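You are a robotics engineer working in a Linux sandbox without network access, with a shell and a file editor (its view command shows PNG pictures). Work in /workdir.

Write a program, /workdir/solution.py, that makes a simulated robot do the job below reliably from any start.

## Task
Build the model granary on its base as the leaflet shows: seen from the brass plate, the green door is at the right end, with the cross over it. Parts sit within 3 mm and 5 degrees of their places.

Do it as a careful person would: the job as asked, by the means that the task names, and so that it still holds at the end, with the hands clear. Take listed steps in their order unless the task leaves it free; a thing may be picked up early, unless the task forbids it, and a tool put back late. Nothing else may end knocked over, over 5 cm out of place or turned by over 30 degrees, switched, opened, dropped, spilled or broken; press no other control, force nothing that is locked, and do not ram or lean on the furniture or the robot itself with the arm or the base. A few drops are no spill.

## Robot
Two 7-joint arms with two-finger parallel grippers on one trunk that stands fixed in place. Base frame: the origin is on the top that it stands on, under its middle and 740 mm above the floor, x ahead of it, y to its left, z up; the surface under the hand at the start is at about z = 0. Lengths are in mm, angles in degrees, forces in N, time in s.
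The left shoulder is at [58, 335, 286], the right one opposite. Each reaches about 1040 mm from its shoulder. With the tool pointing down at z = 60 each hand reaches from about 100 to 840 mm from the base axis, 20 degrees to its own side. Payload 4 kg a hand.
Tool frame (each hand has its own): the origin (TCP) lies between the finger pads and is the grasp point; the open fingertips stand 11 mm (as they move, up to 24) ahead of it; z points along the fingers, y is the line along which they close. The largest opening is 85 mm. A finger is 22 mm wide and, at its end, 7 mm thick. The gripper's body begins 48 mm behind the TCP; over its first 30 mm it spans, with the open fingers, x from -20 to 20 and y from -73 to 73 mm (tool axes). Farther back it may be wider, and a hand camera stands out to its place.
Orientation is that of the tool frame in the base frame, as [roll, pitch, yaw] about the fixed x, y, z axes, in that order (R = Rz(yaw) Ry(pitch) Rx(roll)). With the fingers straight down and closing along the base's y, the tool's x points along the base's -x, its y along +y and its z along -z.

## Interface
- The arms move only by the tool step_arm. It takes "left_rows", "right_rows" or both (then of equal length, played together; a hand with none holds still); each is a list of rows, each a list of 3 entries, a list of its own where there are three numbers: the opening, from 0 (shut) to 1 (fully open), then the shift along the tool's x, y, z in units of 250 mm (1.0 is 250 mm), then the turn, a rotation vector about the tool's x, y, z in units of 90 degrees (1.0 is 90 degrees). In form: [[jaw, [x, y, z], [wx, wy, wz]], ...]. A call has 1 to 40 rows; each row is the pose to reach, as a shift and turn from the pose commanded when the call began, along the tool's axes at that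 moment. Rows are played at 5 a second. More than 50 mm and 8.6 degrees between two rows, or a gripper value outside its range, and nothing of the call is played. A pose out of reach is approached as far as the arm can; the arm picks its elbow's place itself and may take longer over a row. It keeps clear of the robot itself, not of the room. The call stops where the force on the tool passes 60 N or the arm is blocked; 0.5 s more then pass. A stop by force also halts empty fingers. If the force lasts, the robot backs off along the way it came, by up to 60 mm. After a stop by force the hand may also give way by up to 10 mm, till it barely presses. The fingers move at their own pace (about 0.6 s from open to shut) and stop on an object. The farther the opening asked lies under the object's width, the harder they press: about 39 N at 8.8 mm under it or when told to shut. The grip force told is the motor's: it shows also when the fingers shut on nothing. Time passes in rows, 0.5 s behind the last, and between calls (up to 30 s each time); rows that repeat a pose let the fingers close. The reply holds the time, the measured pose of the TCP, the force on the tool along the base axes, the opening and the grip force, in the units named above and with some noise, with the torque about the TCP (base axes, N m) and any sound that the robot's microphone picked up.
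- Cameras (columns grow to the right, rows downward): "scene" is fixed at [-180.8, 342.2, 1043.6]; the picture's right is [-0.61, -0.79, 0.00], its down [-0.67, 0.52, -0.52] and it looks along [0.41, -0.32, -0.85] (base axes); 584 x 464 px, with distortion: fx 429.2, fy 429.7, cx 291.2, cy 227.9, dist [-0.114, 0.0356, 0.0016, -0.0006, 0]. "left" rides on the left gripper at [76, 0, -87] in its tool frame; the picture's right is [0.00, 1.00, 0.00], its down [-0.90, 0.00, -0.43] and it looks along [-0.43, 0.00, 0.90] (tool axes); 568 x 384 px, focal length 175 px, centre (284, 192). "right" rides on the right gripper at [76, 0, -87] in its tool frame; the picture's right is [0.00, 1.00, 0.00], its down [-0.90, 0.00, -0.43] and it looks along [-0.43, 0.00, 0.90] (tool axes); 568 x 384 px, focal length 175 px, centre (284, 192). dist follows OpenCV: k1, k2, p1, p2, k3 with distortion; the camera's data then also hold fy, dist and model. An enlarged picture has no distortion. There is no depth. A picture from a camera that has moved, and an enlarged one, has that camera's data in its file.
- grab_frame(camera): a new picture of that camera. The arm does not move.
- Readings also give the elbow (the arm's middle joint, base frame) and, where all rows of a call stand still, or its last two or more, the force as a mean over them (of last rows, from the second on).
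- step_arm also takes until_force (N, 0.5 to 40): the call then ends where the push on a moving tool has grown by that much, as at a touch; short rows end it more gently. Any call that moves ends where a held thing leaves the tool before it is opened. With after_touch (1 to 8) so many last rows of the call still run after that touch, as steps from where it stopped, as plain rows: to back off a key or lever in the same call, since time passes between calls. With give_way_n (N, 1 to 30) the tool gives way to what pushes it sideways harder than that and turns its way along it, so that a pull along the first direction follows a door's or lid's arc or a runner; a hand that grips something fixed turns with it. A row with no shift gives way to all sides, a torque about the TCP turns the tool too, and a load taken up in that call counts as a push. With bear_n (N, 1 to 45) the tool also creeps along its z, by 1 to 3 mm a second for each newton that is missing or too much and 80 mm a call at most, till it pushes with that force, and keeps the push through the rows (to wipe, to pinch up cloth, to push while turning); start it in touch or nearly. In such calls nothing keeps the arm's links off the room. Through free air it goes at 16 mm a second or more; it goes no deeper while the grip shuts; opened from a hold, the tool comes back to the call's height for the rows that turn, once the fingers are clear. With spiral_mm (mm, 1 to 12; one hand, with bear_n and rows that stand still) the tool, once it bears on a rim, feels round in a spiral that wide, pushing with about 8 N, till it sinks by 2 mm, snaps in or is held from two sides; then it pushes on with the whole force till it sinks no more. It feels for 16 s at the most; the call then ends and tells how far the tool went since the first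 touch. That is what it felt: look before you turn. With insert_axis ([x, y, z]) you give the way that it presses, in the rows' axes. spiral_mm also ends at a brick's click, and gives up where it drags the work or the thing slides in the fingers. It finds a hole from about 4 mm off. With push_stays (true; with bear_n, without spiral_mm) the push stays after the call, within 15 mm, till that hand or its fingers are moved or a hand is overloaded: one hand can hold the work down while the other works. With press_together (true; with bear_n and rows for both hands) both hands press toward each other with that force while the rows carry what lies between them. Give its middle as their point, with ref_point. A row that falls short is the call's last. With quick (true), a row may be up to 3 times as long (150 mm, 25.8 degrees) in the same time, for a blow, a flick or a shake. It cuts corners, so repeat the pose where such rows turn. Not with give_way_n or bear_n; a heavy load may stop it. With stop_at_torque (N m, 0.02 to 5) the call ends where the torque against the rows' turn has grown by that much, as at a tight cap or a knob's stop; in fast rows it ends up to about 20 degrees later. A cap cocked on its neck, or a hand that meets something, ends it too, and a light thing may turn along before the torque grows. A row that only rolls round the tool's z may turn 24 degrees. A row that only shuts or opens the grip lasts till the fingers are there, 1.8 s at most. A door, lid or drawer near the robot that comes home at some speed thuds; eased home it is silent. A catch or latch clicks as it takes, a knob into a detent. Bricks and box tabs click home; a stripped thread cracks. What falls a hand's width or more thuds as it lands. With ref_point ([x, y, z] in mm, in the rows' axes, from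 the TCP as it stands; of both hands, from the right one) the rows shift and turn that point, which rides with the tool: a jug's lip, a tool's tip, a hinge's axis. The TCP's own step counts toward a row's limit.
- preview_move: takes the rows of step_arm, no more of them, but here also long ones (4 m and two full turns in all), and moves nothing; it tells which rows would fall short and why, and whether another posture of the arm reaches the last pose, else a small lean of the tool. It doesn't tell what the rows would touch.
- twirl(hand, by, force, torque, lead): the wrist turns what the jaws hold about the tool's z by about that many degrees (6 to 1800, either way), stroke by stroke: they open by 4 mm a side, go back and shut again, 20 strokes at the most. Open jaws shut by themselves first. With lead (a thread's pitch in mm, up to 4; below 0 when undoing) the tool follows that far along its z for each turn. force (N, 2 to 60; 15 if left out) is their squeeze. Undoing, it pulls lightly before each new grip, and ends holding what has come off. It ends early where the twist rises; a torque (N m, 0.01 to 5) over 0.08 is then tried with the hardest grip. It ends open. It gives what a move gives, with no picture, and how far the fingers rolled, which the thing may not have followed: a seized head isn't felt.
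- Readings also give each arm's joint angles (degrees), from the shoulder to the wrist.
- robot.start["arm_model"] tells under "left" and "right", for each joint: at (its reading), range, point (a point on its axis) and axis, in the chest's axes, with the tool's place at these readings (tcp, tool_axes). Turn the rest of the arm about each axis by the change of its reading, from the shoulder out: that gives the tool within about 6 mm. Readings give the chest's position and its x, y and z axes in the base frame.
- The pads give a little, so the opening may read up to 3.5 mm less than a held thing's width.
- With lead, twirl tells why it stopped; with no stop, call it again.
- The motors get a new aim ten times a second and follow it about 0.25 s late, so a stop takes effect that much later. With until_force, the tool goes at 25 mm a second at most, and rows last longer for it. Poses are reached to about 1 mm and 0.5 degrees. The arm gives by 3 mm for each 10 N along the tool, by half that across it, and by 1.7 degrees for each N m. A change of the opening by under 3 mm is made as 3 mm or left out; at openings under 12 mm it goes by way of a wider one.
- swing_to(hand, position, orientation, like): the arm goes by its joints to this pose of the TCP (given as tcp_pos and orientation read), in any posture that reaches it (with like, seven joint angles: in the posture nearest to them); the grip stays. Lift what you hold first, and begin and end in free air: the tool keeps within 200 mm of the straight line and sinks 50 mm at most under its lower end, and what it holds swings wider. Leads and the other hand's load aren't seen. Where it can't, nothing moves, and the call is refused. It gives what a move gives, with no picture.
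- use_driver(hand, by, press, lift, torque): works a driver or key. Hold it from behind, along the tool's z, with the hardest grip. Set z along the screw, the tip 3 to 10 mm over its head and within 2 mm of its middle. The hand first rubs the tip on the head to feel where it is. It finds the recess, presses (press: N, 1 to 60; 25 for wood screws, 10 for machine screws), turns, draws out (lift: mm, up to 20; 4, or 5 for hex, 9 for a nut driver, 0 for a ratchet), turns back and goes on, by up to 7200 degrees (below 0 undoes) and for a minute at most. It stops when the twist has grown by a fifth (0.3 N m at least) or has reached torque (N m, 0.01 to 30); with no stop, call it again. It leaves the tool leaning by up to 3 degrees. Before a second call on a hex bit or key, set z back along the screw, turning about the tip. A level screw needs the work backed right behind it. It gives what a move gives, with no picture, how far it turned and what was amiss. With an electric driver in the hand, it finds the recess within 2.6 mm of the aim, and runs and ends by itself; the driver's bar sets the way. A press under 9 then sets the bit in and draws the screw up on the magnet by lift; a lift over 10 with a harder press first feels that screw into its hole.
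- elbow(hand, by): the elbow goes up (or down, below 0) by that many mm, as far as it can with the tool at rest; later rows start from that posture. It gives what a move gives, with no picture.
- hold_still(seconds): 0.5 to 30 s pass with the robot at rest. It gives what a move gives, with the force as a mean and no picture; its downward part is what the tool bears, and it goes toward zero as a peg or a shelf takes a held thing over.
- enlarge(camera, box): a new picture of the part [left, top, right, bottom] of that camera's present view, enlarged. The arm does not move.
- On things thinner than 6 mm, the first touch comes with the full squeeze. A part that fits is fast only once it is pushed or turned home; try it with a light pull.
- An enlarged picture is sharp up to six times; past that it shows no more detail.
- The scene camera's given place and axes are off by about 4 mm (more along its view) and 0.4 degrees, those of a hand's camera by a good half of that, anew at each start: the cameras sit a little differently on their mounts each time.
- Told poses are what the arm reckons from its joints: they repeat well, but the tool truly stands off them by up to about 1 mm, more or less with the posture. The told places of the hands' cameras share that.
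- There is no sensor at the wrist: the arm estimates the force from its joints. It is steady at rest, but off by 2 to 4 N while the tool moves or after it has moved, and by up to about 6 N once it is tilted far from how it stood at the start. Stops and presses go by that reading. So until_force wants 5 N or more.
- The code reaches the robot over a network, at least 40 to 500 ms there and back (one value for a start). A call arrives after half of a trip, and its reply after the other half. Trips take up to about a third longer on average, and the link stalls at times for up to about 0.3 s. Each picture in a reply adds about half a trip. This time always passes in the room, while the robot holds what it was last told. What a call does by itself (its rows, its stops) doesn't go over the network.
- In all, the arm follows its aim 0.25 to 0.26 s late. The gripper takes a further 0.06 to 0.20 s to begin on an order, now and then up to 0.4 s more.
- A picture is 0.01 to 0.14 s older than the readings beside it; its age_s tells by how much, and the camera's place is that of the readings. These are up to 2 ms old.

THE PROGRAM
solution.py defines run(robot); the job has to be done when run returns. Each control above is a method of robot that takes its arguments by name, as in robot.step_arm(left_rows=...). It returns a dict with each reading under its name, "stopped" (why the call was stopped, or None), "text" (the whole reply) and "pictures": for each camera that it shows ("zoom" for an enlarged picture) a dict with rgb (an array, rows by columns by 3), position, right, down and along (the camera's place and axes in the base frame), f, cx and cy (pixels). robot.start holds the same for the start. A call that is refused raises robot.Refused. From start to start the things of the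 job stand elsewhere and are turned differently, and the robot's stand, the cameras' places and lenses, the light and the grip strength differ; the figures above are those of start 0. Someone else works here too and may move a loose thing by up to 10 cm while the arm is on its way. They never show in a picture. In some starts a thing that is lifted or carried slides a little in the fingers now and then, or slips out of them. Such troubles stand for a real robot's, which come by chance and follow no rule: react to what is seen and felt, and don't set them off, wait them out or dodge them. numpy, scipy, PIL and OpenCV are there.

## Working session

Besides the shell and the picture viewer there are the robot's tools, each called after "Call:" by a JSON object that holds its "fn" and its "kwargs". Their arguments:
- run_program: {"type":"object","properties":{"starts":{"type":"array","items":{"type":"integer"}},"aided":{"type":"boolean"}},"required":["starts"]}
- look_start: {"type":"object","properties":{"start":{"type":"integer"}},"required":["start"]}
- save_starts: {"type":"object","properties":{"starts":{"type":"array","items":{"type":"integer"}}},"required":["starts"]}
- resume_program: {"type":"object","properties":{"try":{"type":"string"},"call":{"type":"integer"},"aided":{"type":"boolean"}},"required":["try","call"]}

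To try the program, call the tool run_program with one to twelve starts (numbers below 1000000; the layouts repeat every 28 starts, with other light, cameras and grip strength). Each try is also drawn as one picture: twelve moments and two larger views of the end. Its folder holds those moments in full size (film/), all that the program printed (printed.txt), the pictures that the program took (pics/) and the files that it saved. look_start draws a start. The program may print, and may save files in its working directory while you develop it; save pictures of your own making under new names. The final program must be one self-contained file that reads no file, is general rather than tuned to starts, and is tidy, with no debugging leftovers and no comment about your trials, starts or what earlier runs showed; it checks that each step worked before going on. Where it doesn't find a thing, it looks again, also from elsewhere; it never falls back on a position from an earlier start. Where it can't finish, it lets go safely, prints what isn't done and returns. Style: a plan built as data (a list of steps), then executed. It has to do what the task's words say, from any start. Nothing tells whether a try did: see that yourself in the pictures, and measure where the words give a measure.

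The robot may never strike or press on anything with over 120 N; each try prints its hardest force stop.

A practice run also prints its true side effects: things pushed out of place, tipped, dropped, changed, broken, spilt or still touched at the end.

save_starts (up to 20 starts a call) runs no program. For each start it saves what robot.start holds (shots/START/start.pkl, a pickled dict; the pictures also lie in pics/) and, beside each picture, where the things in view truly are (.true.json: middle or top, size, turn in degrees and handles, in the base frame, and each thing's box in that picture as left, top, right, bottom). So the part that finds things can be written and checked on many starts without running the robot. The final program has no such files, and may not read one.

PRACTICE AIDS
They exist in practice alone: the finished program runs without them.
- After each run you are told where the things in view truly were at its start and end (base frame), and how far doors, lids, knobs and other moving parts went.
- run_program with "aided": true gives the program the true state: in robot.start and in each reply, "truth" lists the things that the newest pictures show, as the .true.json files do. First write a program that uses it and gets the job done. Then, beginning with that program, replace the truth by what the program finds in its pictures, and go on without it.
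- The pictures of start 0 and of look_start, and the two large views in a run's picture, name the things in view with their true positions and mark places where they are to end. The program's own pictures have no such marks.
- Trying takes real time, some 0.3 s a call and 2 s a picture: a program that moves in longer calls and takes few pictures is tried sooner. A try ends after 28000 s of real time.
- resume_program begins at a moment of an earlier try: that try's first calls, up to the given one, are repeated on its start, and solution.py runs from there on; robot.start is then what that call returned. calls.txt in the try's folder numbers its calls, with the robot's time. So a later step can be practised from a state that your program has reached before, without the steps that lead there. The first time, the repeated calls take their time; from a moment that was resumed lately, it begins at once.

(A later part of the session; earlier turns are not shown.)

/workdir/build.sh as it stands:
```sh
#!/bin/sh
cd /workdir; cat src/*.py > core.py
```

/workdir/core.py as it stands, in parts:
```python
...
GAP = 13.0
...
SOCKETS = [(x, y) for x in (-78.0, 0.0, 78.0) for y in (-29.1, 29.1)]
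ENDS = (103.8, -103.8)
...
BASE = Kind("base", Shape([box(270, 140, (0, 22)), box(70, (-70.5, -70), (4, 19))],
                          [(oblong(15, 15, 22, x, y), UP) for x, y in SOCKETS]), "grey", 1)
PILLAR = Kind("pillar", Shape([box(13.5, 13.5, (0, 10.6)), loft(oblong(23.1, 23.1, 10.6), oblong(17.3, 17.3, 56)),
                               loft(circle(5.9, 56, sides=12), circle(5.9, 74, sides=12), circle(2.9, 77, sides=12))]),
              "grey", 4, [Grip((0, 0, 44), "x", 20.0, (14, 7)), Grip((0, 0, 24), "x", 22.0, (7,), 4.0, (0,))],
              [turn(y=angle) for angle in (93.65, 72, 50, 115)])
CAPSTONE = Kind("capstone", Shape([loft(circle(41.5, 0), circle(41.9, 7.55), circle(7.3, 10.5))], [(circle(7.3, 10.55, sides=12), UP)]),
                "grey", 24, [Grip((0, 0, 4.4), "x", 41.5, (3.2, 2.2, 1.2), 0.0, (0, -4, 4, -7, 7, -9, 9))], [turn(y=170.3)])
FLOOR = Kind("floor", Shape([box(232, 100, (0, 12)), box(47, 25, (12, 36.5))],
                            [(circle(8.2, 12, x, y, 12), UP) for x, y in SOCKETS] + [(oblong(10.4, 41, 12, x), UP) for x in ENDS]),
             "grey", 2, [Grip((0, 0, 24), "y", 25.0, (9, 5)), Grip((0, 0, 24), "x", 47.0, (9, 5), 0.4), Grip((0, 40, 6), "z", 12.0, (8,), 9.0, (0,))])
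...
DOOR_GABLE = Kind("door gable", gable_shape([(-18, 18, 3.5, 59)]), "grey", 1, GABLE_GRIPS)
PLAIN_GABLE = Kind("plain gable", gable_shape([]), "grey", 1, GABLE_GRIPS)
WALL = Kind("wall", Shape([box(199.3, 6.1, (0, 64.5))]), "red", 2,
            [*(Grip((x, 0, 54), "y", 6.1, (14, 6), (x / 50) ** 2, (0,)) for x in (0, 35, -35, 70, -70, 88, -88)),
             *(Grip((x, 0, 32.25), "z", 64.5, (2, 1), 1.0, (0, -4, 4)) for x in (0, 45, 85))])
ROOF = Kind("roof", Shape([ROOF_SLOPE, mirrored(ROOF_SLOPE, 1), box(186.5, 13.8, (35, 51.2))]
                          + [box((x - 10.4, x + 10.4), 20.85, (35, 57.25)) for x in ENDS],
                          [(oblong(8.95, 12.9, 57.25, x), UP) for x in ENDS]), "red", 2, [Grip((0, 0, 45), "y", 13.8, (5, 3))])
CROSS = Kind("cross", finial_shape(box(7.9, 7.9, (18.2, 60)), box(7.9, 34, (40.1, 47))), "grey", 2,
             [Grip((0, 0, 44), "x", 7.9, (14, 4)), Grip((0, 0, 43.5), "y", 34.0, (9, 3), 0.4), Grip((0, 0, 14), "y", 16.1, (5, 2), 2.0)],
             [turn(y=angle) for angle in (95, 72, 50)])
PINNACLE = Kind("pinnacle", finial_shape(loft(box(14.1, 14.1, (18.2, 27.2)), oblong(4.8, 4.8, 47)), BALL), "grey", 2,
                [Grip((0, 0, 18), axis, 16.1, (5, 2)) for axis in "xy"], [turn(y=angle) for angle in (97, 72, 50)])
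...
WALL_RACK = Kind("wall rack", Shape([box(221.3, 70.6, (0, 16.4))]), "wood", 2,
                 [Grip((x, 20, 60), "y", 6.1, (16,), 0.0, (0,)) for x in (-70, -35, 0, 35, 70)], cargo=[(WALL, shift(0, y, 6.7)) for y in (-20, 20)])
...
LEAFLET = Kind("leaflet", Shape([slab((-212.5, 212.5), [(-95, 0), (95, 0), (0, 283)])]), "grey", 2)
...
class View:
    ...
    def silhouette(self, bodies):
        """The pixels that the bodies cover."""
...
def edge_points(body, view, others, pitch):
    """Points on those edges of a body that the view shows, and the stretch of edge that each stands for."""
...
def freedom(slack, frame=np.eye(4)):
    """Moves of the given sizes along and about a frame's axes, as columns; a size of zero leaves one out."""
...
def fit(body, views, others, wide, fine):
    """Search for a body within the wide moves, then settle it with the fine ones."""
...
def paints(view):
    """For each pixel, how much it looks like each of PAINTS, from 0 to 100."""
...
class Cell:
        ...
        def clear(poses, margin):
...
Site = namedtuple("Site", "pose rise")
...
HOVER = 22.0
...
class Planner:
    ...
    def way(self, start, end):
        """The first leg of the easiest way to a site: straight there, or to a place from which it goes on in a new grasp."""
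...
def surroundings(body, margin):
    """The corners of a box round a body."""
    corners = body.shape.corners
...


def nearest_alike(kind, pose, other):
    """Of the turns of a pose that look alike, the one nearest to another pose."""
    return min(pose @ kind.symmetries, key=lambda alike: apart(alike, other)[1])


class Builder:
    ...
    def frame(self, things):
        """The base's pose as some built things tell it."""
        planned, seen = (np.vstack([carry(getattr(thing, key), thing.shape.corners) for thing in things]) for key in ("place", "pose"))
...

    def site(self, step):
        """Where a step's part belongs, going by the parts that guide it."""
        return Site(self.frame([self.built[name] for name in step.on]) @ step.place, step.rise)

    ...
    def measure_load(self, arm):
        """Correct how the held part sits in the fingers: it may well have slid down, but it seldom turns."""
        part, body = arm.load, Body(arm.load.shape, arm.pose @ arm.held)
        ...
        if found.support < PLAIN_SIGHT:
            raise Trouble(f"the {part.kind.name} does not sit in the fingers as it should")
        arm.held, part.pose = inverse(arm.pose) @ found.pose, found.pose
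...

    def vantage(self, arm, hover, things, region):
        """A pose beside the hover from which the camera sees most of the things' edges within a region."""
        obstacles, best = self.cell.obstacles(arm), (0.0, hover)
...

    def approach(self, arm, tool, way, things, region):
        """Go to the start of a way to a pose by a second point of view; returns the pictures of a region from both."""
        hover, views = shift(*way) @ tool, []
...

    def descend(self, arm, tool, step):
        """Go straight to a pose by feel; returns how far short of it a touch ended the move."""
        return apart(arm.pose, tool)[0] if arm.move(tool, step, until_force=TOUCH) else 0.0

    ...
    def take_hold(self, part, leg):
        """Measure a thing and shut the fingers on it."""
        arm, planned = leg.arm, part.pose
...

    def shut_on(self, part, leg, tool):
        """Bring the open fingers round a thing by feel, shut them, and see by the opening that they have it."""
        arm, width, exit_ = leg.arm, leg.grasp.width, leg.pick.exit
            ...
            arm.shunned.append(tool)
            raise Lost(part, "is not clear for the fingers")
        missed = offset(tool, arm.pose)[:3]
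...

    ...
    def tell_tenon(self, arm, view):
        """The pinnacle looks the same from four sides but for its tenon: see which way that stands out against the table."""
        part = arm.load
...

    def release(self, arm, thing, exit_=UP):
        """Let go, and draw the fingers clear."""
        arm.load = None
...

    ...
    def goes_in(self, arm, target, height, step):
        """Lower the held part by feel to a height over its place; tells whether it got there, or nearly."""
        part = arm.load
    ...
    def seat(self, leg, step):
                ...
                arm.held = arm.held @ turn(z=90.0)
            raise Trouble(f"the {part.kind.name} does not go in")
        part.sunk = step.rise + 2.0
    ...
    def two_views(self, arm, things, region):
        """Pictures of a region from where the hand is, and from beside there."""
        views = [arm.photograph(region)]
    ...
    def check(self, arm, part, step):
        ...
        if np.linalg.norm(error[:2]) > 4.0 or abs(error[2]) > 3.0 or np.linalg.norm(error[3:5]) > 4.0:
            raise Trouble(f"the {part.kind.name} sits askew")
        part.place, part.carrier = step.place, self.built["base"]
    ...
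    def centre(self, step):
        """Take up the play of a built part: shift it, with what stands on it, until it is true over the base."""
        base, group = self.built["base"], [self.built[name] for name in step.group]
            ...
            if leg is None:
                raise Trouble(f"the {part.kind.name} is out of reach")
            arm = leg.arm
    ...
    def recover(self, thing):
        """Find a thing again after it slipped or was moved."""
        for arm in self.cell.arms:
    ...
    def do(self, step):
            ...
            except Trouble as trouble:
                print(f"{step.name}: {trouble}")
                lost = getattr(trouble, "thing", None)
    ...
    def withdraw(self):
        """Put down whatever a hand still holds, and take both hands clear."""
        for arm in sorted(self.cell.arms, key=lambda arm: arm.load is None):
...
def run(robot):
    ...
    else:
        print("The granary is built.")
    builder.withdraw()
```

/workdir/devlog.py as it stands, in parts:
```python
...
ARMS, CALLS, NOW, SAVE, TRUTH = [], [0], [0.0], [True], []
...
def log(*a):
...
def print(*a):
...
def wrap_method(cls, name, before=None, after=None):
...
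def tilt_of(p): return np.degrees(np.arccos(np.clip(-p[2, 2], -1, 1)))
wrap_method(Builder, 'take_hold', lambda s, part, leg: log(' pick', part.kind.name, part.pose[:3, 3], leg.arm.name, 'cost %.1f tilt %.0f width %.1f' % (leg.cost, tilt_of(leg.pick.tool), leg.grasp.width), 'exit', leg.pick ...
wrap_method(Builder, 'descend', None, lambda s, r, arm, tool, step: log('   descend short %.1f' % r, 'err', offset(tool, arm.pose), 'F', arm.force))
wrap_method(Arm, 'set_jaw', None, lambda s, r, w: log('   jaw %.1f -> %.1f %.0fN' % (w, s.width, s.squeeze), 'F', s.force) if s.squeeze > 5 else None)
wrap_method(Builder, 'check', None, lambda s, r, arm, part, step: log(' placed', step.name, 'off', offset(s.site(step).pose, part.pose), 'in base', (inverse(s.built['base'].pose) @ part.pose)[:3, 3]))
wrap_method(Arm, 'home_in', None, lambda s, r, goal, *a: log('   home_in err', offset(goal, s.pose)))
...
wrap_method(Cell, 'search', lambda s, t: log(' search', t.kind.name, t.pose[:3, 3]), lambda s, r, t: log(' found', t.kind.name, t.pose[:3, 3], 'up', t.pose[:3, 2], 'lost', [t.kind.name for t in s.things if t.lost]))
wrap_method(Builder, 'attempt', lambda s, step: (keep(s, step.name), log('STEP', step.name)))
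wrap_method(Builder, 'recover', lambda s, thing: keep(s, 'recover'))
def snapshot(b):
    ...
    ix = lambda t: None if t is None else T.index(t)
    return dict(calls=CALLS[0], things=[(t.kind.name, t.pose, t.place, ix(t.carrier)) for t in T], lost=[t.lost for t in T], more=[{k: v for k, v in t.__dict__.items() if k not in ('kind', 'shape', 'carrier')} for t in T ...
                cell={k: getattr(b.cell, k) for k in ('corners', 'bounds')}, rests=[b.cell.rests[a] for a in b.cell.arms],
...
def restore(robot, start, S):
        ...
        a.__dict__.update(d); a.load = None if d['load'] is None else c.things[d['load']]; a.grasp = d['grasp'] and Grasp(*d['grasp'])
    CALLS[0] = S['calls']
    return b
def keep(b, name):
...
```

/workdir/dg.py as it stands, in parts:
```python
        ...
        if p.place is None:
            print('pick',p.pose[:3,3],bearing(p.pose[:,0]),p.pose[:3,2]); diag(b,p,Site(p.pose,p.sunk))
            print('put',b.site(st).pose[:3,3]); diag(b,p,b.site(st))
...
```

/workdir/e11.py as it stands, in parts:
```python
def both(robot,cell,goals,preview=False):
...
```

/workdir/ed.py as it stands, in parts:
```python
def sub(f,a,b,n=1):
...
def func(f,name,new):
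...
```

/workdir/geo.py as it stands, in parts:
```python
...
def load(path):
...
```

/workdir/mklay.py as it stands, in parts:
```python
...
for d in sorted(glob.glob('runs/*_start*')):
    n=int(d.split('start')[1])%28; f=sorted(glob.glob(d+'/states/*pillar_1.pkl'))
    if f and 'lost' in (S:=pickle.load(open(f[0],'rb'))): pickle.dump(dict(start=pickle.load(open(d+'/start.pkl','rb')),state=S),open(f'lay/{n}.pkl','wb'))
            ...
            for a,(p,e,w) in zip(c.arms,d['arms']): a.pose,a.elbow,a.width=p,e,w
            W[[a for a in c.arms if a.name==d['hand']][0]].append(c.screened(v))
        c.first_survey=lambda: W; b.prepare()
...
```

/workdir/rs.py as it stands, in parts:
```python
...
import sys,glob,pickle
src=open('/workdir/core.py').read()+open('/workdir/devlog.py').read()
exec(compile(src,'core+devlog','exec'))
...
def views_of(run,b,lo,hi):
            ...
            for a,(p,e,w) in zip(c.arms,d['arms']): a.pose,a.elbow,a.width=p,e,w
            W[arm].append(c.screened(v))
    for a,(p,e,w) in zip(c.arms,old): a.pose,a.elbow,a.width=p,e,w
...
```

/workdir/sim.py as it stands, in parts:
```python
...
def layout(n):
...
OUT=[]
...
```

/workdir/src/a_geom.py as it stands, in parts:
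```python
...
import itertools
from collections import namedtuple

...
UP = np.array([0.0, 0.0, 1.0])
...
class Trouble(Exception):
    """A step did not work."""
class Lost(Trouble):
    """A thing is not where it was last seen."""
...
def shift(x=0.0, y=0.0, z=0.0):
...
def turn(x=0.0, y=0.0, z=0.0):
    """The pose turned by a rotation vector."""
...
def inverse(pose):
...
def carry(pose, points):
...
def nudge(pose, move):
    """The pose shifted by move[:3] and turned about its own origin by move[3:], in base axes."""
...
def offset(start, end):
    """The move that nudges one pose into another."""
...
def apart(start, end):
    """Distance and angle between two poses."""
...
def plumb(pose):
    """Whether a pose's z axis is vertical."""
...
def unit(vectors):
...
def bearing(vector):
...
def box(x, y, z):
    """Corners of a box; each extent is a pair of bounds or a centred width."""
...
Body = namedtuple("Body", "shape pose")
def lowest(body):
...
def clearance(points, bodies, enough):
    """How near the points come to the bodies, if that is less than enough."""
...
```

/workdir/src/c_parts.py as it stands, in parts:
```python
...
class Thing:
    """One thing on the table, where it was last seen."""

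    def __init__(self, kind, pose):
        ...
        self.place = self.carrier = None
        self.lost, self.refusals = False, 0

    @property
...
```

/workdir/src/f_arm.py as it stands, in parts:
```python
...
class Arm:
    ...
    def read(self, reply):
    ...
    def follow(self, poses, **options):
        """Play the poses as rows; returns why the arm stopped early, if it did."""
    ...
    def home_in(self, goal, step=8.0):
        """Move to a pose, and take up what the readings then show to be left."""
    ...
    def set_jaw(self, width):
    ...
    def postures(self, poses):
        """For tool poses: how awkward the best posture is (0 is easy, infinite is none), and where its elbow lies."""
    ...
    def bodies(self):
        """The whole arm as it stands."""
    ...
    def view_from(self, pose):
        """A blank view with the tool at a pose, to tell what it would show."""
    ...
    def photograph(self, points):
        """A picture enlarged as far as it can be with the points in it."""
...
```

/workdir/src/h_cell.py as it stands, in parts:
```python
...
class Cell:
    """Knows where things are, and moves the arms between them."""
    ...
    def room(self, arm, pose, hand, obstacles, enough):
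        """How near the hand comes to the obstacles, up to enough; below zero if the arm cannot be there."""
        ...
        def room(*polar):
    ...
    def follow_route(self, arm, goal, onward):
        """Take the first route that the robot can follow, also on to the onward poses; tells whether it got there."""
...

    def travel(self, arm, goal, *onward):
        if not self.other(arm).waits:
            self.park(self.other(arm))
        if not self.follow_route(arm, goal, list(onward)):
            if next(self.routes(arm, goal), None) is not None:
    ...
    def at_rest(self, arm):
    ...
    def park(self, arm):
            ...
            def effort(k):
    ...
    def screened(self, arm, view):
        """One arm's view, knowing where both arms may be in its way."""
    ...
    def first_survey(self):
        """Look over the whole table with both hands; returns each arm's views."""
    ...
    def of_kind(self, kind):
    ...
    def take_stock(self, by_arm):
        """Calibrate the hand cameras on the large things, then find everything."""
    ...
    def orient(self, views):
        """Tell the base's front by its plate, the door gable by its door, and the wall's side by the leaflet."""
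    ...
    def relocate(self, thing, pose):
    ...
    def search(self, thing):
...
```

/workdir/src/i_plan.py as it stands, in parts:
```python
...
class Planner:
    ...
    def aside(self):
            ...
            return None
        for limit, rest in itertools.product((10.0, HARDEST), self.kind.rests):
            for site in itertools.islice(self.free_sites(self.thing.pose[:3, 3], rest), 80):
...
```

```bash
cd /workdir; cat > src/j_steps.py <<'E'
# ---------------------------------------------------------------- the plan

# Find everything on the table.
Survey = namedtuple("Survey", "name")

# Bring nearer whatever would be hard to get at when its turn comes.
MakeRoom = namedtuple("MakeRoom", "name")

# Bring a part of some kind to its place in the base's frame.  It slides down into that over the last `rise`
# millimetres, guided by the parts of the steps that are named under `on`.
Put = namedtuple("Put", "name kind place rise on")

# Shift the first of a group of built parts, and the others with it, unless it is `within` so much of its place.
Centre = namedtuple("Centre", "name group within")

PLAN = [
    Survey("looking over the table"),
    MakeRoom("making room"),
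    *(Put(f"pillar {k}", PILLAR, shift(x, y, 12.0), 10.0, ["base"]) for k, (x, y) in enumerate(SOCKETS, 1)),
    *(Put(f"capstone {k}", CAPSTONE, shift(x, y, 68.0), 21.0, [f"pillar {k}"]) for k, (x, y) in enumerate(SOCKETS, 1)),
    Put("floor", FLOOR, shift(z=79.0), 10.0, ["base"]),
    Put("door gable", DOOR_GABLE, shift(ENDS[0], 0, 91.0), 10.0, ["floor"]),
    Put("plain gable", PLAIN_GABLE, shift(ENDS[1], 0, 91.0) @ turn(z=180), 10.0, ["floor"]),
    Put("front wall", WALL, shift(0, -37.8, 91.0), 73.5, ["door gable", "plain gable"]),
    Put("back wall", WALL, shift(0, 37.8, 91.0), 73.5, ["door gable", "plain gable"]),
    Centre("centring the floor", ["floor", "door gable", "plain gable", "front wall", "back wall"], 1.4),
    Put("roof", ROOF, shift(z=150.0), 36.0, ["door gable", "plain gable"]),
    Put("cross", CROSS, shift(ENDS[0], 0, 197.0), 10.0, ["roof"]),
    Put("pinnacle", PINNACLE, shift(ENDS[1], 0, 197.0), 10.0, ["roof"]),
    Centre("centring the roof", ["roof", "cross", "pinnacle"], 1.9),
]
PUTS = [step for step in PLAN if isinstance(step, Put)]


E
cat > src/k_build.py <<'E'
# ---------------------------------------------------------------- handling parts

PLAIN_SIGHT = 0.4
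TOUCH = 7.0


def surroundings(body, margin):
    """The corners of a box round a body."""
    corners = body.shape.corners
    return carry(body.pose, box(*zip(corners.min(0) - margin, corners.max(0) + margin)))


def nearest_alike(kind, pose, other):
    """Of the turns of a pose that look alike, the one nearest to another pose."""
    return min(pose @ kind.symmetries, key=lambda alike: apart(alike, other)[1])


def slid(start, end):
    """The pose reached by sliding on a level top from one pose toward another."""
    return nudge(start, offset(start, end) * [1, 1, 0, 0, 0, 1])


class Hands:
    """Measures, takes, passes and sets down parts, each time by sight and then by feel."""

    def __init__(self, cell):
        self.cell = cell

    def measure(self, thing, views, wide, fine, *guesses):
        """Correct a thing's pose from the views, beginning where it was and at any other guesses."""
        arms = self.cell.arms
        others = self.cell.bodies(thing, *(arm.load for arm in arms)) + [body for arm in arms if arm.waits for body in arm.bodies()]
        fits = [fit(Body(thing.shape, pose), views, others, freedom(wide), freedom(fine)) for pose in (thing.pose, *guesses)]
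        found = max(fits, key=lambda one: one.support)
        if found.support < PLAIN_SIGHT or found.count < 12:
            raise Lost(thing)
        self.cell.relocate(thing, found.pose)

    def measure_load(self, arm):
        """Correct how the held part sits in the fingers: it may well have slid down, but it seldom turns."""
        part, body = arm.load, Body(arm.load.shape, arm.pose @ arm.held)
        slide = np.r_[unit(UP - arm.pose[2, 1] * arm.pose[:3, 1]), 0.0, 0.0, 0.0]
        view = arm.photograph(np.vstack([surroundings(body, 6.0) - drop * slide[:3] for drop in (0.0, 8.0)]))
        view.screens = view.screens[:2]
        sliding = (np.column_stack([7 * slide, freedom((2.5, 0.7, 1, 0, 0, 0), arm.pose)]),
                   np.column_stack([2 * slide, freedom((0.5, 0.5, 0.3, 0.5, 0.15, 0.5), arm.pose)]))
        turning = freedom((2, 0.5, 2, 1, 3, 1), arm.pose)
        found = fit(body, [view], [], *sliding)
        for drop, wide, fine, lead in ((10, *sliding, 0.06), (20, *sliding, 0.1), (0, freedom((3, 1, 3, 2, 6, 2), arm.pose), turning, 0.2),
                                       (4, freedom((9, 1.5, 9, 3, 20, 3), arm.pose), turning, 0.2)):
            other = fit(Body(body.shape, nudge(body.pose, -drop * slide)), [view], [], wide, fine)
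            if other.support > found.support + (lead if found.support >= PLAIN_SIGHT else lead / 2):
                found = other
        if found.support < PLAIN_SIGHT:
            part.unwanted = True
            raise Trouble(f"the {part.kind.name} does not sit in the fingers as it should")
        arm.held, part.pose = inverse(arm.pose) @ found.pose, found.pose
        return view

    def tell_tenon(self, arm, view):
        """The pinnacle looks the same from four sides but for its tenon: see which way that stands out against the table."""
        part = arm.load
        masks = [view.silhouette([Body(part.shape, part.pose @ turn(z=yaw))]) for yaw in (0.0, 90.0)]
        votes = [(50.0 - paints(view)[..., 0])[ndimage.binary_erosion(one & ~other)].sum() for one, other in (masks, masks[::-1])]
        if votes[1] > votes[0]:
            arm.held = arm.held @ turn(z=90.0)
            part.pose = arm.pose @ arm.held

    def vantage(self, arm, hover, things, region):
        """A pose beside the hover from which the camera sees most of the things' edges within a region."""
        obstacles, best = self.cell.obstacles(arm), (0.0, hover)
        low, high = region.min(0), region.max(0)
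        distances = (50.0, 130.0) if (high - low).max() > 200.0 else (50.0,)
        for distance, heading, lift in itertools.product(distances, range(0, 360, 45), (15.0, 50.0)):
            pose = shift(*carry(turn(z=heading), [distance, 0.0, lift])) @ hover
            view, seen = arm.view_from(pose), 0.0
            for thing in things:
                points, stretch = edge_points(thing.body, view, self.cell.bodies(thing, arm.load), 5.0)
                inside = ((points > low) & (points < high)).all(1)
                seen += (np.linalg.norm(stretch, axis=1) / np.linalg.norm(points - view.eye, axis=1))[inside].sum()
            seen /= 1.0 + arm.postures([pose])[0][0]
            if seen > best[0] and self.cell.room(arm, pose, view.screens, obstacles, 14.0) >= 14.0:
                best = seen, pose
        return best[1]

    def approach(self, arm, tool, way, things, region):
        """Go to the start of a way to a pose by a second point of view; returns the pictures of a region from both."""
        hover, views = shift(*way) @ tool, []
        self.cell.give_way(arm)
        if self.cell.follow_route(arm, self.vantage(arm, hover, things, region), [hover, tool]):
            views.append(arm.photograph(region))
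        self.cell.travel(arm, hover, tool)
        return views + [arm.photograph(region)]

    def two_views(self, arm, things, region):
        """Pictures of a region from where the hand is, and from beside there."""
        views = [arm.photograph(region)]
        if self.cell.follow_route(arm, self.vantage(arm, arm.aim, things, region), []):
            views.append(arm.photograph(region))
        return views

    def descend(self, arm, tool, step):
        """Go straight to a pose by feel; returns how far short of it a touch ended the move."""
        return apart(arm.pose, tool)[0] if arm.move(tool, step, until_force=TOUCH) else 0.0

    def take_hold(self, thing, hold):
        """Measure a thing and shut the fingers on it."""
        arm = hold.arm
        depth = engagement(thing.body, hold.tool, hold.grasp.width, hold.exit)
        arm.set_jaw(hold.grasp.width + GAP)
        views = self.approach(arm, hold.tool, (max(depth, 0.0) + HOVER) * hold.exit, [thing], surroundings(thing.body, 18.0))
        if plumb(thing.pose):
            self.measure(thing, views, (5, 5, 2, 0, 0, 15 if thing.kind.small else 3), (3, 3, 1.5, 0, 0, 5))
        else:
            self.measure(thing, views, (5, 5, 3, *[10 if thing.kind.small else 4] * 3), (3, 3, 1.5, 5, 5, 5))
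        thing.pose = nearest_alike(thing.kind, thing.pose, hold.site.pose)
        self.shut_on(thing, hold)

    def shut_on(self, thing, hold):
        """Bring the open fingers round a thing by feel, shut them, and see by the opening that they have it."""
        arm, width, tool = hold.arm, hold.grasp.width, thing.pose @ inverse(hold.site.pose) @ hold.tool
        depth = engagement(thing.body, tool, width, hold.exit)
        hover = shift(*(depth + HOVER) * hold.exit) @ tool
        arm.home_in(shift(*(depth + 6.0) * hold.exit) @ tool, 15.0)
        if self.descend(arm, tool, 5.0) > 2.0:
            arm.move(hover, 15.0)
            arm.shunned.append(tool)
            raise Lost(thing, "is not clear for the fingers")
        missed = offset(np.eye(4), inverse(tool) @ arm.pose)[:3] * [1, 0, 1]
        arm.set_jaw(width - 10.0)
        if abs(arm.width - width) > 4.0:
            arm.set_jaw(max(width, arm.width) + GAP)
            arm.move(hover, 15.0)
            raise Lost(thing)
        arm.load, arm.grasp = thing, hold.grasp
        arm.held = shift(*-missed) @ nearest_alike(thing.kind, inverse(hold.grasp.tool), inverse(tool) @ thing.pose)

    def release(self, arm, thing, exit_=UP):
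        """Let go, and draw the fingers clear."""
        arm.load = None
        arm.set_jaw(arm.grasp.width + GAP)
        arm.move(shift(*(engagement(thing.body, arm.aim, arm.width, exit_) + HOVER) * exit_) @ arm.aim, 12.0)

    def pick(self, part, hold):
        arm = hold.arm
        self.take_hold(part, hold)
        part.carrier = None
        arm.move(shift(z=max(hold.site.rise, 8.0)) @ arm.aim, 4.0)
        arm.move(shift(*(HOVER if hold.exit is UP else 2 * HOVER) * hold.exit) @ arm.aim, 12.0)
        view = self.measure_load(arm)
        if part.kind is PINNACLE:
            self.tell_tenon(arm, view)

    def hand_over(self, part, giver, taker):
        """Hold the part out, and let go once the other hand has it."""
        self.cell.travel(giver.arm, giver.tool)
        part.pose, giver.arm.waits = giver.site.pose, True
        try:
            self.take_hold(part, taker)
            self.release(giver.arm, part, giver.exit)
        finally:
            giver.arm.waits = False
        self.measure_load(taker.arm)

    def set_down(self, part, hold):
        """Lower the held part on to the table."""
        arm = hold.arm
        self.cell.travel(arm, shift(*HOVER * (hold.exit + 0.3 * UP)) @ hold.tool, hold.tool)
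        with contextlib.suppress(Trouble):
            self.measure_load(arm)
        target = nearest_alike(part.kind, hold.site.pose, part.pose)
        if not self.descend(arm, shift(z=6.0) @ target @ inverse(arm.held), 4.0):
            self.descend(arm, shift(z=-1.0) @ target @ inverse(arm.held), 1.2)
        self.release(arm, part, hold.exit)
        part.pose, part.unwanted = target, False

    def goes_in(self, arm, target, height, step):
        """Lower the held part by feel to a height over its place; tells whether it got there, or nearly."""
        part = arm.load
        if self.descend(arm, shift(z=height) @ target @ inverse(arm.held), step) or height > 0.0:
            with contextlib.suppress(Trouble):
                self.measure_load(arm)
        error = offset(shift(z=height) @ target, part.pose)
        return error[2] < 6.0 and np.linalg.norm(error[3:5]) < 3.5

    def insert(self, arm, site):
        """Lower the held part into its place and let go; after two refusals, a small one may feel round for its hole."""
        part = arm.load
        self.measure_load(arm)
        target = nearest_alike(part.kind, site.pose, part.pose)
        arm.home_in(shift(z=site.rise + 3.0) @ target @ inverse(arm.held))
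        entered = self.goes_in(arm, target, max(site.rise - 14.0, -0.3), 1.2)
        if not entered and part.refusals >= 2 and part.kind.small:
            arm.follow([arm.aim] * 2, bear_n=8.0, spiral_mm=2.5, insert_axis=(-UP @ arm.aim[:3, :3]).tolist())
            entered = self.goes_in(arm, slid(target, part.pose), -0.3, 1.2)
        elif entered and site.rise > 14.0:
            entered = self.goes_in(arm, target, -0.3, 2.5)
        if not entered:
            arm.move(shift(z=site.rise + HOVER + target[2, 3] - part.pose[2, 3]) @ arm.aim, 8.0)
            part.refusals += 1
            part.unwanted |= part.refusals % 4 == 0
            if part.kind is PINNACLE and part.refusals % 2 == 0:
                arm.held = arm.held @ turn(z=90.0)
            raise Trouble(f"the {part.kind.name} does not go in")
        part.unwanted = False
        self.release(arm, part)

    def slide(self, rack, leg):
        """Slide a rack a little way over the table."""
        arm = leg.pick.arm
        self.take_hold(rack, leg.pick)
        arm.load = None
        move = offset(arm.aim, shift(z=0.5) @ slid(rack.pose, leg.put.site.pose) @ inverse(arm.held))
        arm.follow([nudge(arm.aim, move * share) for share in np.linspace(0.0, 1.0, 20)], until_force=20.0)
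        self.cell.relocate(rack, slid(rack.pose, arm.pose @ arm.held))
        self.release(arm, rack, leg.put.exit)
        self.measure(rack, self.two_views(arm, [rack], surroundings(rack.body, 20.0)), (12, 12, 0, 0, 0, 8), (3, 3, 0, 0, 0, 3))

    def put_aside(self, part, added=()):
        """Set the held part on the open table, clear also of some added bodies."""
        leg = Planner(self.cell, part, added=added).aside()
        if leg is None:
            raise Trouble(f"there is no place for the {part.kind.name}")
        self.set_down(part, leg.put)

    def withdraw(self):
        """Put down whatever a hand still holds, and take both hands clear."""
        for arm in sorted(self.cell.arms, key=lambda arm: arm.load is None):
            with contextlib.suppress(Trouble):
                if arm.load:
                    self.put_aside(arm.load)
            with contextlib.suppress(Trouble):
                if arm.load:
                    self.descend(arm, shift(z=-lowest(arm.load.body)) @ arm.aim, 4.0)
                    self.release(arm, arm.load)
            with contextlib.suppress(Trouble):
                self.cell.park(arm)


E
cat > src/l_run.py <<'E'
# ---------------------------------------------------------------- carrying out the plan

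MOVES, TROUBLES = 40, 8


class Builder:
    """Does the steps move by move, and tries again where one fails."""

    def __init__(self, robot):
        self.cell = Cell(robot)
        self.hands = Hands(self.cell)
        self.done, self.built = 0, {}

    def work(self):
        actions = {Survey: self.survey, MakeRoom: self.make_room, Put: self.put, Centre: self.centre}
        moves, troubles, lost = Counter(), Counter(), None
        while self.done < len(PLAN):
            step = PLAN[self.done]
            moves[step.name] += 1
            if moves[step.name] > MOVES or troubles[step.name] >= TROUBLES:
                raise Trouble(f"no way is left for {step.name}")
            try:
                if lost:
                    thing, lost = lost, None
                    self.recover(thing)
                if actions[type(step)](step):
                    self.done += 1
            except Trouble as trouble:
                print(f"{step.name}: {trouble}")
                troubles[step.name] += 1
                lost = getattr(trouble, "thing", None)

    def recover(self, thing):
        """Find a thing again after it slipped or was moved."""
        for arm in self.cell.arms:
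            if not (arm.load or self.cell.at_rest(arm)):
                arm.set_jaw(arm.width + GAP)
                arm.move(shift(z=40.0) @ arm.aim, 12.0)
        if thing not in self.held():
            self.cell.search(thing.carrier or thing)

    def held(self):
        return [arm.load for arm in self.cell.arms if arm.load]

    def loose(self):
        """The parts that are neither built in nor lost."""
        return [part for kind in dict.fromkeys(step.kind for step in PUTS) for part in self.cell.of_kind(kind) if part.place is None]

    def frame(self, things):
        """The base's pose as some built things tell it."""
        planned, seen = (np.vstack([carry(getattr(thing, key), thing.shape.corners) for thing in things]) for key in ("place", "pose"))
        spreads = [(points - points.mean(0)) @ [1, 1j, 0] for points in (planned, seen)]
        return shift(*seen.mean(0)) @ turn(z=np.angle(np.vdot(*spreads), deg=True)) @ shift(*-planned.mean(0))

    def site(self, step):
        """Where a step's part belongs, going by the parts that guide it."""
        return Site(self.frame([self.built[name] for name in step.on]) @ step.place, step.rise)

    def survey(self, _):
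        by_arm = self.cell.first_survey()
        self.cell.take_stock(by_arm)
        self.cell.orient(sum(by_arm.values(), []))
        self.built["base"], = self.cell.of_kind(BASE)
        return True

    def make_room(self, _):
        """Shift one thing that the parts built ahead of it would put out of easy reach; tells whether none is left."""
        for kind, count in {step.kind: k for k, step in enumerate(PUTS)}.items():
            ahead = [Body(step.kind.shape, self.built["base"].pose @ step.place) for step in PUTS[:count]]
            gone = [part for part in self.loose() if part.kind in [step.kind for step in PUTS[:count + 1]]]
            for part in self.cell.of_kind(kind):
                now, later = Planner(self.cell, part.carrier or part), Planner(self.cell, part, gone, ahead)
                if part in self.held():
                    return self.hands.put_aside(part, ahead)
                if self.held() or now.thing.shifted:
                    continue
                if part.carrier:
                    leg = now.shunt(ahead)
                    if leg:
                        return self.hands.slide(part.carrier, leg)
                elif later.effort(now.start) > now.effort(now.start) + 2.5 and (leg := now.aside()):
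                    return self.hands.pick(part, leg.pick)
        return True

    def put(self, step):
        """Make one move toward a step, first clearing away what lies on the base; tells whether its part is in."""
        base = self.built["base"]
        if base.lost:
            raise Lost(base)
        site = self.site(step)
        loose = sorted(self.loose(), key=lambda part: apart(part.pose, site.pose)[0])
        strays = [part for part in loose if clearance(carry(part.pose, part.shape.corners) * [1, 1, 0] + 10 * UP, [base.body], 0.0) < -4.0]
        urgent = self.held() or [part for part in loose if part.unwanted] or strays
        parts = urgent or [part for part in loose if part.kind is step.kind]
        if not parts:
            raise Lost(next(thing for thing in self.cell.things if thing.kind is step.kind and thing.lost), "has not been found")
        for part in parts:
            planner = Planner(self.cell, part)
            leg = part.kind is step.kind and not part.unwanted and planner.way(site) or urgent and planner.aside()
            if not leg:
                continue
            if part not in self.held():
                return self.hands.pick(part, leg.pick)
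            if leg.taker:
                return self.hands.hand_over(part, leg.put, leg.taker)
            return self.seat(part, leg.put, step) if leg.put.site is site else self.hands.set_down(part, leg.put)
        return self.clear_way(parts[0])

    def clear_way(self, part):
        """Choose what must go for the fingers to get at a part: a loose neighbour, or else what was built last."""
        skin = carry(part.pose, part.shape.skin(5.0))
        neighbours = sorted((other for other in self.loose() if other is not part), key=lambda other: clearance(skin, [other.body], 200.0))
        steps = [step for step in PLAN[:self.done] if isinstance(step, Put)]
        for gone in (neighbours[:1], neighbours[:2], [self.built[step.name] for step in steps], neighbours[:3]):
            planner = Planner(self.cell, part, gone)
            if gone and part not in self.held() and len(planner.holds(planner.start)) > len(Planner(self.cell, part).holds(planner.start)):
                blocker = gone[-1]
                if blocker.place is not None:
                    self.done = [step.name for step in PLAN].index(steps[-1].name)
                    del self.built[steps[-1].name]
                blocker.place, blocker.carrier, blocker.unwanted = None, None, True
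                return
        raise Trouble(f"the {part.kind.name} is out of reach")

    def seat(self, part, hold, step):
        """Measure a step's guides, put its part in, and see that it sits in its place."""
        arm, guides = hold.arm, [self.built[name] for name in step.on]
        region = surroundings(Body(part.shape, hold.site.pose), 28.0)
        if not part.kind.small:
            region = np.vstack([region] + [surroundings(guide.body, 5.0) for guide in guides])
        views = self.hands.approach(arm, hold.tool, (step.rise + HOVER) * UP, guides, region)
        for guide in guides:
            self.hands.measure(guide, views, (5, 5, 3, 0, 0, 2), (3, 3, 2, 0, 0, 1))
        site = self.site(step)
        self.hands.insert(arm, site)
        views = self.hands.two_views(arm, [part], surroundings(part.body, 15.0))
        self.hands.measure(part, views, (3, 3, 3, 3, 3, 3), (2, 2, 1, 1, 1, 2), site.pose)
        part.pose = nearest_alike(part.kind, part.pose, site.pose)
        error = offset(site.pose, part.pose)
        if np.linalg.norm(error[:2]) > 4.0 or abs(error[2]) > 3.0 or np.linalg.norm(error[3:5]) > 4.0:
            raise Trouble(f"the {part.kind.name} sits askew")
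        part.place, part.carrier = step.place, self.built["base"]
        self.built[step.name] = part
        return True

    def centre(self, step):
        """Take up the play of a built part: shift it, with what stands on it, until it is true over the base."""
        base, group = self.built["base"], [self.built[name] for name in step.group]
        part = group[0]
        region = np.vstack([surroundings(thing.body, 5.0) for thing in (base, *group)])
        for _ in range(3):
            leg = Planner(self.cell, part).leg(Site(part.pose, 0.0), Site(part.pose, 0.0))
            if leg is None:
                raise Trouble(f"the {part.kind.name} is out of reach")
            arm = leg.pick.arm
            arm.set_jaw(leg.pick.grasp.width + GAP)
            views = self.hands.approach(arm, leg.pick.tool, 90.0 * leg.pick.exit, [part, base], region)
            for thing in (base, part):
                self.hands.measure(thing, views, (4, 4, 2, 0, 0, 1), (2, 2, 1, 0, 0, 0.7))
            true = base.pose @ part.place
            if np.linalg.norm(carry(part.pose - true, part.shape.corners)[:, :2], axis=1).max() < step.within:
                break
            self.hands.shut_on(part, leg.pick)
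            move = slid(part.pose, true) @ inverse(part.pose)
            arm.load = None
            arm.move(move @ arm.aim, 0.8, until_force=10.0)
            for thing in group:
                thing.pose = move @ thing.pose
            self.hands.release(arm, part, leg.pick.exit)
        return True


def run(robot):
    builder = Builder(robot)
    try:
        builder.work()
    except (Trouble, robot.Refused) as trouble:
        print(f"Stopped: {trouble}.  Not done: {', '.join(step.name for step in PLAN[builder.done:])}.")
    else:
        print("The granary is built.")
    builder.hands.withdraw()
E
```

```text
(no output)
```

```bash
cd /workdir; cat > /tmp/e3.py <<'E'
import sys; sys.path.insert(0,'/workdir')
from ed import *
sub('a','from collections import namedtuple','from collections import Counter, namedtuple')
sub('c','''        self.lost, self.refusals = False, 0
''','''        self.lost = self.unwanted = self.shifted = False
        self.refusals = 0
''')
sub('c','''    """One thing on the table, where it was last seen."""''','''    """One thing, where it was last seen.  A built part has a place on the base; an unwanted one is to be set aside."""''')
sub('h','''    def travel(self, arm, goal, *onward):
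        if not self.other(arm).waits:
            self.park(self.other(arm))
''','''    def give_way(self, arm):
        """Take the other arm out of this one's way, unless it is holding something out to it."""
        if not self.other(arm).waits:
            self.park(self.other(arm))

    def travel(self, arm, goal, *onward):
        self.give_way(arm)
''')
sub('k','''        arm.load = None
        move = offset(arm.aim, shift(z=0.5)''','''        arm.load, rack.shifted = None, True
        move = offset(arm.aim, shift(z=0.5)''')
sub('l','''                if part in self.held():
                    return self.hands.put_aside''','''                if part in self.held():
                    part.shifted = True
                    return self.hands.put_aside''')
sub('l','''        for part in parts:
            planner = Planner(self.cell, part)
            leg = part.kind is step.kind and not part.unwanted and planner.way(site) or urgent and planner.aside()
            if not leg:
                continue
''','''        for onward, part in itertools.product((True, False), parts):
            planner = Planner(self.cell, part)
            leg = part.kind is step.kind and not part.unwanted and planner.way(site) if onward else planner.aside()
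            if not leg:
                continue
''')
func('l','clear_way','''
    def clear_way(self, part):
        """Choose what must go for the fingers to get at a part: a loose neighbour, or else what was built last."""
        skin = carry(part.pose, part.shape.skin(5.0))
        neighbours = sorted((other for other in self.loose() if other is not part), key=lambda other: clearance(skin, [other.body], 200.0))
        names = [step.name for step in PLAN]
        built = [self.built[name] for name in names if name in self.built]
        for gone in ([], neighbours[:1], neighbours[:2], neighbours[:3], neighbours[:3] + built):
            planner = Planner(self.cell, part, gone)
            if planner.holds(planner.start):
                break
        else:
            gone = []
        if not gone:
            raise Trouble(f"the {part.kind.name} cannot be moved")
        blocker = gone[-1]
        blocker.place, blocker.carrier, blocker.unwanted = None, None, True
        if blocker in built:
            self.done = names.index(self.built.popitem()[0])
''')
sub('l','''                    self.done += 1
''','''                    self.done += 1
                    for arm in self.cell.arms:
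                        arm.shunned.clear()
''')
# dev tools
sub('devlog.py',"""wrap_method(Builder, 'take_hold', lambda s, part, leg: log(' pick', part.kind.name, part.pose[:3, 3], leg.arm.name, 'cost %.1f tilt %.0f width %.1f' % (leg.cost, tilt_of(leg.pick.tool), leg.grasp.width), 'exit', leg.pick.exit, 'to', leg.site.pose[:3, 3]))""",
"""wrap_method(Hands, 'take_hold', lambda s, part, h: log(' pick', part.kind.name, part.pose[:3, 3], h.arm.name, 'cost %.1f tilt %.0f width %.1f rise %.0f' % (h.cost, tilt_of(h.tool), h.grasp.width, h.site.rise), 'exit', h.exit))
wrap_method(Hands, 'set_down', lambda s, part, h: log(' set_down', part.kind.name, h.site.pose[:3, 3], 'up', h.site.pose[:3, 2], 'cost %.1f tilt %.0f' % (h.cost, tilt_of(h.tool))))
wrap_method(Hands, 'hand_over', lambda s, part, g, t: log(' hand_over', part.kind.name, g.arm.name, g.tool[:3, 3], g.tool[:3, 2], t.tool[:3, 2]))
wrap_method(Hands, 'slide', lambda s, rack, leg: log(' slide', rack.kind.name, offset(rack.pose, leg.put.site.pose)), lambda s, r, rack, leg: log(' slid, left', offset(rack.pose, leg.put.site.pose)))
wrap_method(Builder, 'clear_way', None, lambda s, r, part: log(' clear_way', part.kind.name, [t.kind.name for t in s.cell.things if t.unwanted]))""")
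sub('devlog.py',"wrap_method(Builder, 'descend'","wrap_method(Hands, 'descend'")
sub('devlog.py',"wrap_method(Builder, 'check', None, lambda s, r, arm, part, step:","wrap_method(Builder, 'seat', None, lambda s, r, part, hold, step:")
sub('devlog.py',"wrap_method(Builder, 'attempt', lambda s, step: (keep(s, step.name), log('STEP', step.name)))","for m in ('put', 'make_room'): wrap_method(Builder, m, lambda s, step: (keep(s, step.name), log('STEP', step.name)))")
sub('devlog.py',"return dict(calls=CALLS[0],","return dict(calls=CALLS[0], done=b.done,")
sub('devlog.py',"""    CALLS[0] = S['calls']""","""    CALLS[0] = S['calls']; b.done = S.get('done', next((k for k, st in enumerate(PLAN) if isinstance(st, Put) and st.name not in b.built), len(PLAN)))""")
sub('rs.py','c.screened(v)','c.screened(arm,v)')
sub('mklay.py',"W[[a for a in c.arms if a.name==d['hand']][0]].append(c.screened(v))","arm=[a for a in c.arms if a.name==d['hand']][0]; W[arm].append(c.screened(arm,v))")
sub('mklay.py',"f=sorted(glob.glob(d+'/states/*pillar_1.pkl'))","f=sorted(glob.glob(d+'/states/*making_room.pkl')+glob.glob(d+'/states/*pillar_1.pkl'))")
E
python /tmp/e3.py; sh build.sh
python - <<'E'
s=open('/workdir/sim.py').read()
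s=s[:s.index('OUT=[]')]+'''OUT=[]
Hands.measure=lambda *a,**k: None
Hands.measure_load=lambda *a,**k: None
Hands.tell_tenon=lambda *a: None
_centre=Builder.centre
Builder.centre=lambda s,st: _centre(s,st._replace(within=-1))
rs.keep=lambda *a: None
rs.print=lambda *a: OUT.append('['+' '.join(map(str,a)).replace('the ','')+']')
def pre(s,part,h): h.arm.block=h.grasp.width; OUT.append('%s:%s%.0f/%.0f'%(part.kind.name[:3],h.arm.name[0],h.cost,tilt_of(h.tool))+'x'*(h.exit is not UP)) if h.cost>3 or part.kind.cargo or '-v' in sys.argv else None
wrap_method(Hands,'shut_on',pre)
wrap_method(Hands,'release',lambda s,arm,*a: setattr(arm,'block',0))
wrap_method(Hands,'slide',lambda s,rack,leg: OUT.append('SLIDE'+str(offset(rack.pose,leg.put.site.pose)[[0,1,5]].round())))
wrap_method(Hands,'set_down',lambda s,part,h: OUT.append('DOWN '+part.kind.name[:3]+str(h.site.pose[:2,3].round())+('' if h.site.pose[2,2]>.9 else 'lying')))
wrap_method(Hands,'hand_over',lambda s,part,g,t: OUT.append('PASS '+part.kind.name[:3]+str(g.tool[:3,3].round())+'%.0f>%.0f'%(g.grasp.width,t.grasp.width)))
wrap_method(Builder,'clear_way',lambda s,part: OUT.append('CLEAR '+part.kind.name[:3]))
_explore=explore
def explore(*a):
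    t=time.time()
    for v in _explore(*a): OUT.append('rrt%d/%.0fs'%(len(v),time.time()-t)); yield v
    OUT.append('rrtX/%.0fs'%(time.time()-t))
rs.explore=explore
def go(b,name):
    OUT.clear(); t=time.time()
    try: b.work()
    except Trouble as e: OUT.append('FAIL '+str(e))
    print(name,'%.0fs'%(time.time()-t),' '.join(k for i,k in enumerate(OUT) if i==0 or k!=OUT[i-1])[:700],flush=True)
if __name__=='__main__':
  for n in [a for a in sys.argv[1:] if a[0]!='-']:
    b=layout(n); b.done=1; go(b,n)
'''
open('/workdir/sim.py','w').write(s)
E
export OMP_NUM_THREADS=1; (timeout 550 python sim.py 22 24 20 > /tmp/s1.txt 2>&1 &) ; timeout 550 python sim.py 0 27 26 ; sleep 20; cat /tmp/s1.txt
```

```text
0 46s pil:r5/10 cap:r4/0 cap:r6/0
27 70s SLIDE[-38.   0. -24.] gab:l0/20 DOWN doo[610.  88.] DOWN pla[610.  88.] DOWN cro[660.  38.]
26 91s cap:r4/10 rrt2/0s DOWN cro[ 314. -464.]lying rrt2/0s rrt3/0s DOWN pin[ 336. -418.]
22 64s rrt3/0s rrt2/0s rrt3/0s rrt4/1s CLEAR wal [back wall: wall cannot be moved] CLEAR wal [back wall: wall cannot be moved] CLEAR wal [back wall: wall cannot be moved] CLEAR wal [back wall: wall cannot be moved] CLEAR wal [back wall: wall cannot be moved] CLEAR wal [back wall: wall cannot be moved] CLEAR wal [back wall: wall cannot be moved] CLEAR wal [back wall: wall cannot be moved] FAIL no way is left for back wall
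24 102s SLIDE[-19. -33. -24.] gab:l0/10 pil:l4/40x rrt2/0s DOWN doo[ 671. -131.] DOWN pla[ 671. -131.] CLEAR pin [pinnacle: pinnacle cannot be moved] CLEAR pin [pinnacle: pinnacle cannot be moved] CLEAR pin [pinnacle: pinnacle cannot be moved] CLEAR pin [pinnacle: pinnacle cannot be moved] CLEAR pin [pinnacle: pinnacle cannot be moved] CLEAR pin [pinnacle: pinnacle cannot be moved] CLEAR pin [pinnacle: pinnacle cannot be moved] CLEAR pin [pinnacle: pinnacle cannot be moved] FAIL no way is left for pinnacle
20 58s DOWN pin[ 105. -199.] pil:r4/10 cap:r4/10 cap:r5/10 rrt3/0s
```

```bash
cd /workdir; export OMP_NUM_THREADS=1; python - <<'E'
from ed import *
sub('dg.py',"Site(p.pose,p.sunk)","Planner(b.cell,p).start")
sub('i',"itertools.product((10.0, HARDEST), self.kind.rests)","itertools.product((2.5, 10.0, HARDEST), self.kind.rests)")
E
sh build.sh; python dg.py 24 pinnacle; python dg.py 22 "front wall"; cat > t38.py <<'E'
from dg import *
b=layout(24); c=b.cell; print(c.corners, c.bounds-c.rims); print([ (t.kind.name,t.pose[:3,3],bearing(t.pose[:,0])) for t in c.things if t.kind in (LEAFLET,WALL_RACK)])
E
python t38.py; ls shots/24/pics
```

```text
pick [877.11 344.03   0.  ] 61.12291185182791 [0. 0. 1.]
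   left of 4320 {'bounds': 324, 'forearm': 76} 0 []
   right of 4320 {} 0 []
put [474.99  54.66 197.  ]
   left of 1440 {'bounds': 84, 'forearm': 26, 'roof0': 180, 'posture1': 4} 106 ['0.7+0.0+0.3/0', '0.7+0.0+0.3/0', '1.1+0.0+0.3/0', '1.1+0.0+0.3/0', '1.1+0.0+0.3/0']
   right of 1440 {'roof0': 226, 'posture1': 14, 'forearm': 10} 150 ['0.7+0.0+0.3/0', '0.7+0.0+0.3/0', '0.7+0.0+0.3/0', '0.7+0.0+0.3/0', '1.1+0.0+0.3/0']
pick [ 870.28 -199.5     6.7 ] -44.40602430465496 [0. 0. 1.]
   left of 2050 {'leaflet0': 10, 'forearm': 22, 'bounds': 6} 2 ['2.7+1.8+1.5/40', '2.7+2.1+1.5/40']
   right of 2050 {'posture1': 1, 'leaflet0': 10, 'forearm': 28} 14 ['0.7+1.4+0.5/40', '0.7+1.4+0.5/40', '1.2+1.4+0.0/30', '1.2+1.4+0.0/30', '1.2+1.0+0.5/40']
put [ 453.63 -244.96   91.  ]
   left of 2050 {'plain gable0': 51, 'forearm': 213, 'door gable0': 9, 'floor0': 79} 48 ['0.0+3.5+0.0/10', '0.5+3.0+0.0/10', '0.0+3.6+0.0/10', '0.5+3.1+0.0/10', '0.0+3.7+0.0/20']
   right of 2050 {'plain gable0': 50, 'door gable0': 42, 'forearm': 34, 'floor0': 158} 116 ['0.0+0.0+0.0/0', '0.0+0.0+0.0/0', '0.0+0.1+0.0/10', '0.0+0.1+0.0/10', '0.0+0.1+0.0/10']
rack [ 884.27 -185.21    0.  ] -44.40602430465496
   left of 50 {} 0 []
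   right of 50 {} 0 []
pick [ 898.27 -170.92    6.7 ] -44.40602430465496 [0. 0. 1.]
   left of 2050 {'forearm': 38, 'bounds': 2} 0 []
   right of 2050 {'forearm': 26} 0 []
put [ 453.63 -244.96   91.  ]
   left of 2050 {'plain gable0': 51, 'forearm': 213, 'door gable0': 9, 'floor0': 79} 48 ['0.0+3.5+0.0/10', '0.5+3.0+0.0/10', '0.0+3.6+0.0/10', '0.5+3.1+0.0/10', '0.0+3.7+0.0/20']
   right of 2050 {'plain gable0': 50, 'door gable0': 42, 'forearm': 34, 'floor0': 158} 116 ['0.0+0.0+0.0/0', '0.0+0.0+0.0/0', '0.0+0.1+0.0/10', '0.0+0.1+0.0/10', '0.0+0.1+0.0/10']
rack [ 884.27 -185.21    0.  ] -44.40602430465496
   left of 50 {} 0 []
   right of 50 {} 0 []
[[-129.27  415.23]
 [ -58.76 -430.9 ]
 [1293.19 -318.23]
 [1222.68  527.89]] [-25.  90. 400.  90.]
[('wall rack', array([839.32, 236.69,   0.  ]), np.float64(6.584624158493589)), ('leaflet', array([566.76, 373.93,   0.  ]), np.float64(3.8986545095088414))]
000_left.json
000_left.png
000_left.true.json
000_right.json
000_right.png
000_right.true.json
000_scene.json
000_scene.png
000_scene.true.json
```

View /workdir/shots/24/pics/000_scene.png

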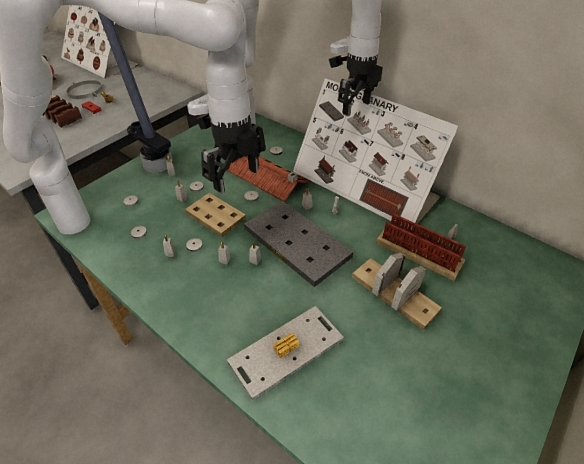

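```bash
cd /workdir; python - <<'E'
import json
for f in ('scene','left'):
  for t in json.load(open(f'shots/24/pics/000_{f}.true.json'))['things']: print({k:v for k,v in t.items() if k not in('box',)}) if 'pillar' not in t['name'] and 'cap' not in t['name'] else None
E
ls runs/014_start24 runs/014_start24/film | head -30
```

```text
{'name': 'granary base', 'centre': [579.0, 47.0, 11.0], 'size': [270.0, 141.0, 22.0], 'yaw': -4.0, 'tilt': 0, 'foot_top_z': [0.0, 22.0]}
{'name': 'granary floor', 'centre': [775.0, -201.0, 19.0], 'size': [232.0, 100.0, 37.0], 'yaw': 78.0, 'tilt': 0, 'foot_top_z': [0.0, 37.0]}
{'name': 'door gable', 'centre': [836.0, 84.0, 59.0], 'size': [16.0, 94.0, 104.0], 'yaw': 177.0, 'tilt': 0, 'foot_top_z': [7.0, 111.0]}
{'name': 'plain gable', 'centre': [892.0, 80.0, 59.0], 'size': [16.0, 94.0, 104.0], 'yaw': -3.0, 'tilt': 0, 'foot_top_z': [7.0, 111.0]}
{'name': 'granary base', 'centre': [579.0, 47.0, 11.0], 'size': [270.0, 141.0, 22.0], 'yaw': -4.0, 'tilt': 0, 'foot_top_z': [0.0, 22.0]}
{'name': 'granary floor', 'centre': [775.0, -201.0, 19.0], 'size': [232.0, 100.0, 37.0], 'yaw': 78.0, 'tilt': 0, 'foot_top_z': [0.0, 37.0]}
{'name': 'door gable', 'centre': [836.0, 84.0, 59.0], 'size': [16.0, 94.0, 104.0], 'yaw': 177.0, 'tilt': 0, 'foot_top_z': [7.0, 111.0]}
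{'name': 'plain gable', 'centre': [892.0, 80.0, 59.0], 'size': [16.0, 94.0, 104.0], 'yaw': -3.0, 'tilt': 0, 'foot_top_z': [7.0, 111.0]}
runs/014_start24:
calls.txt
film.png
printed.txt
solution.py
survey2.pklls: cannot access 'runs/014_start24/film': No such file or directory
```

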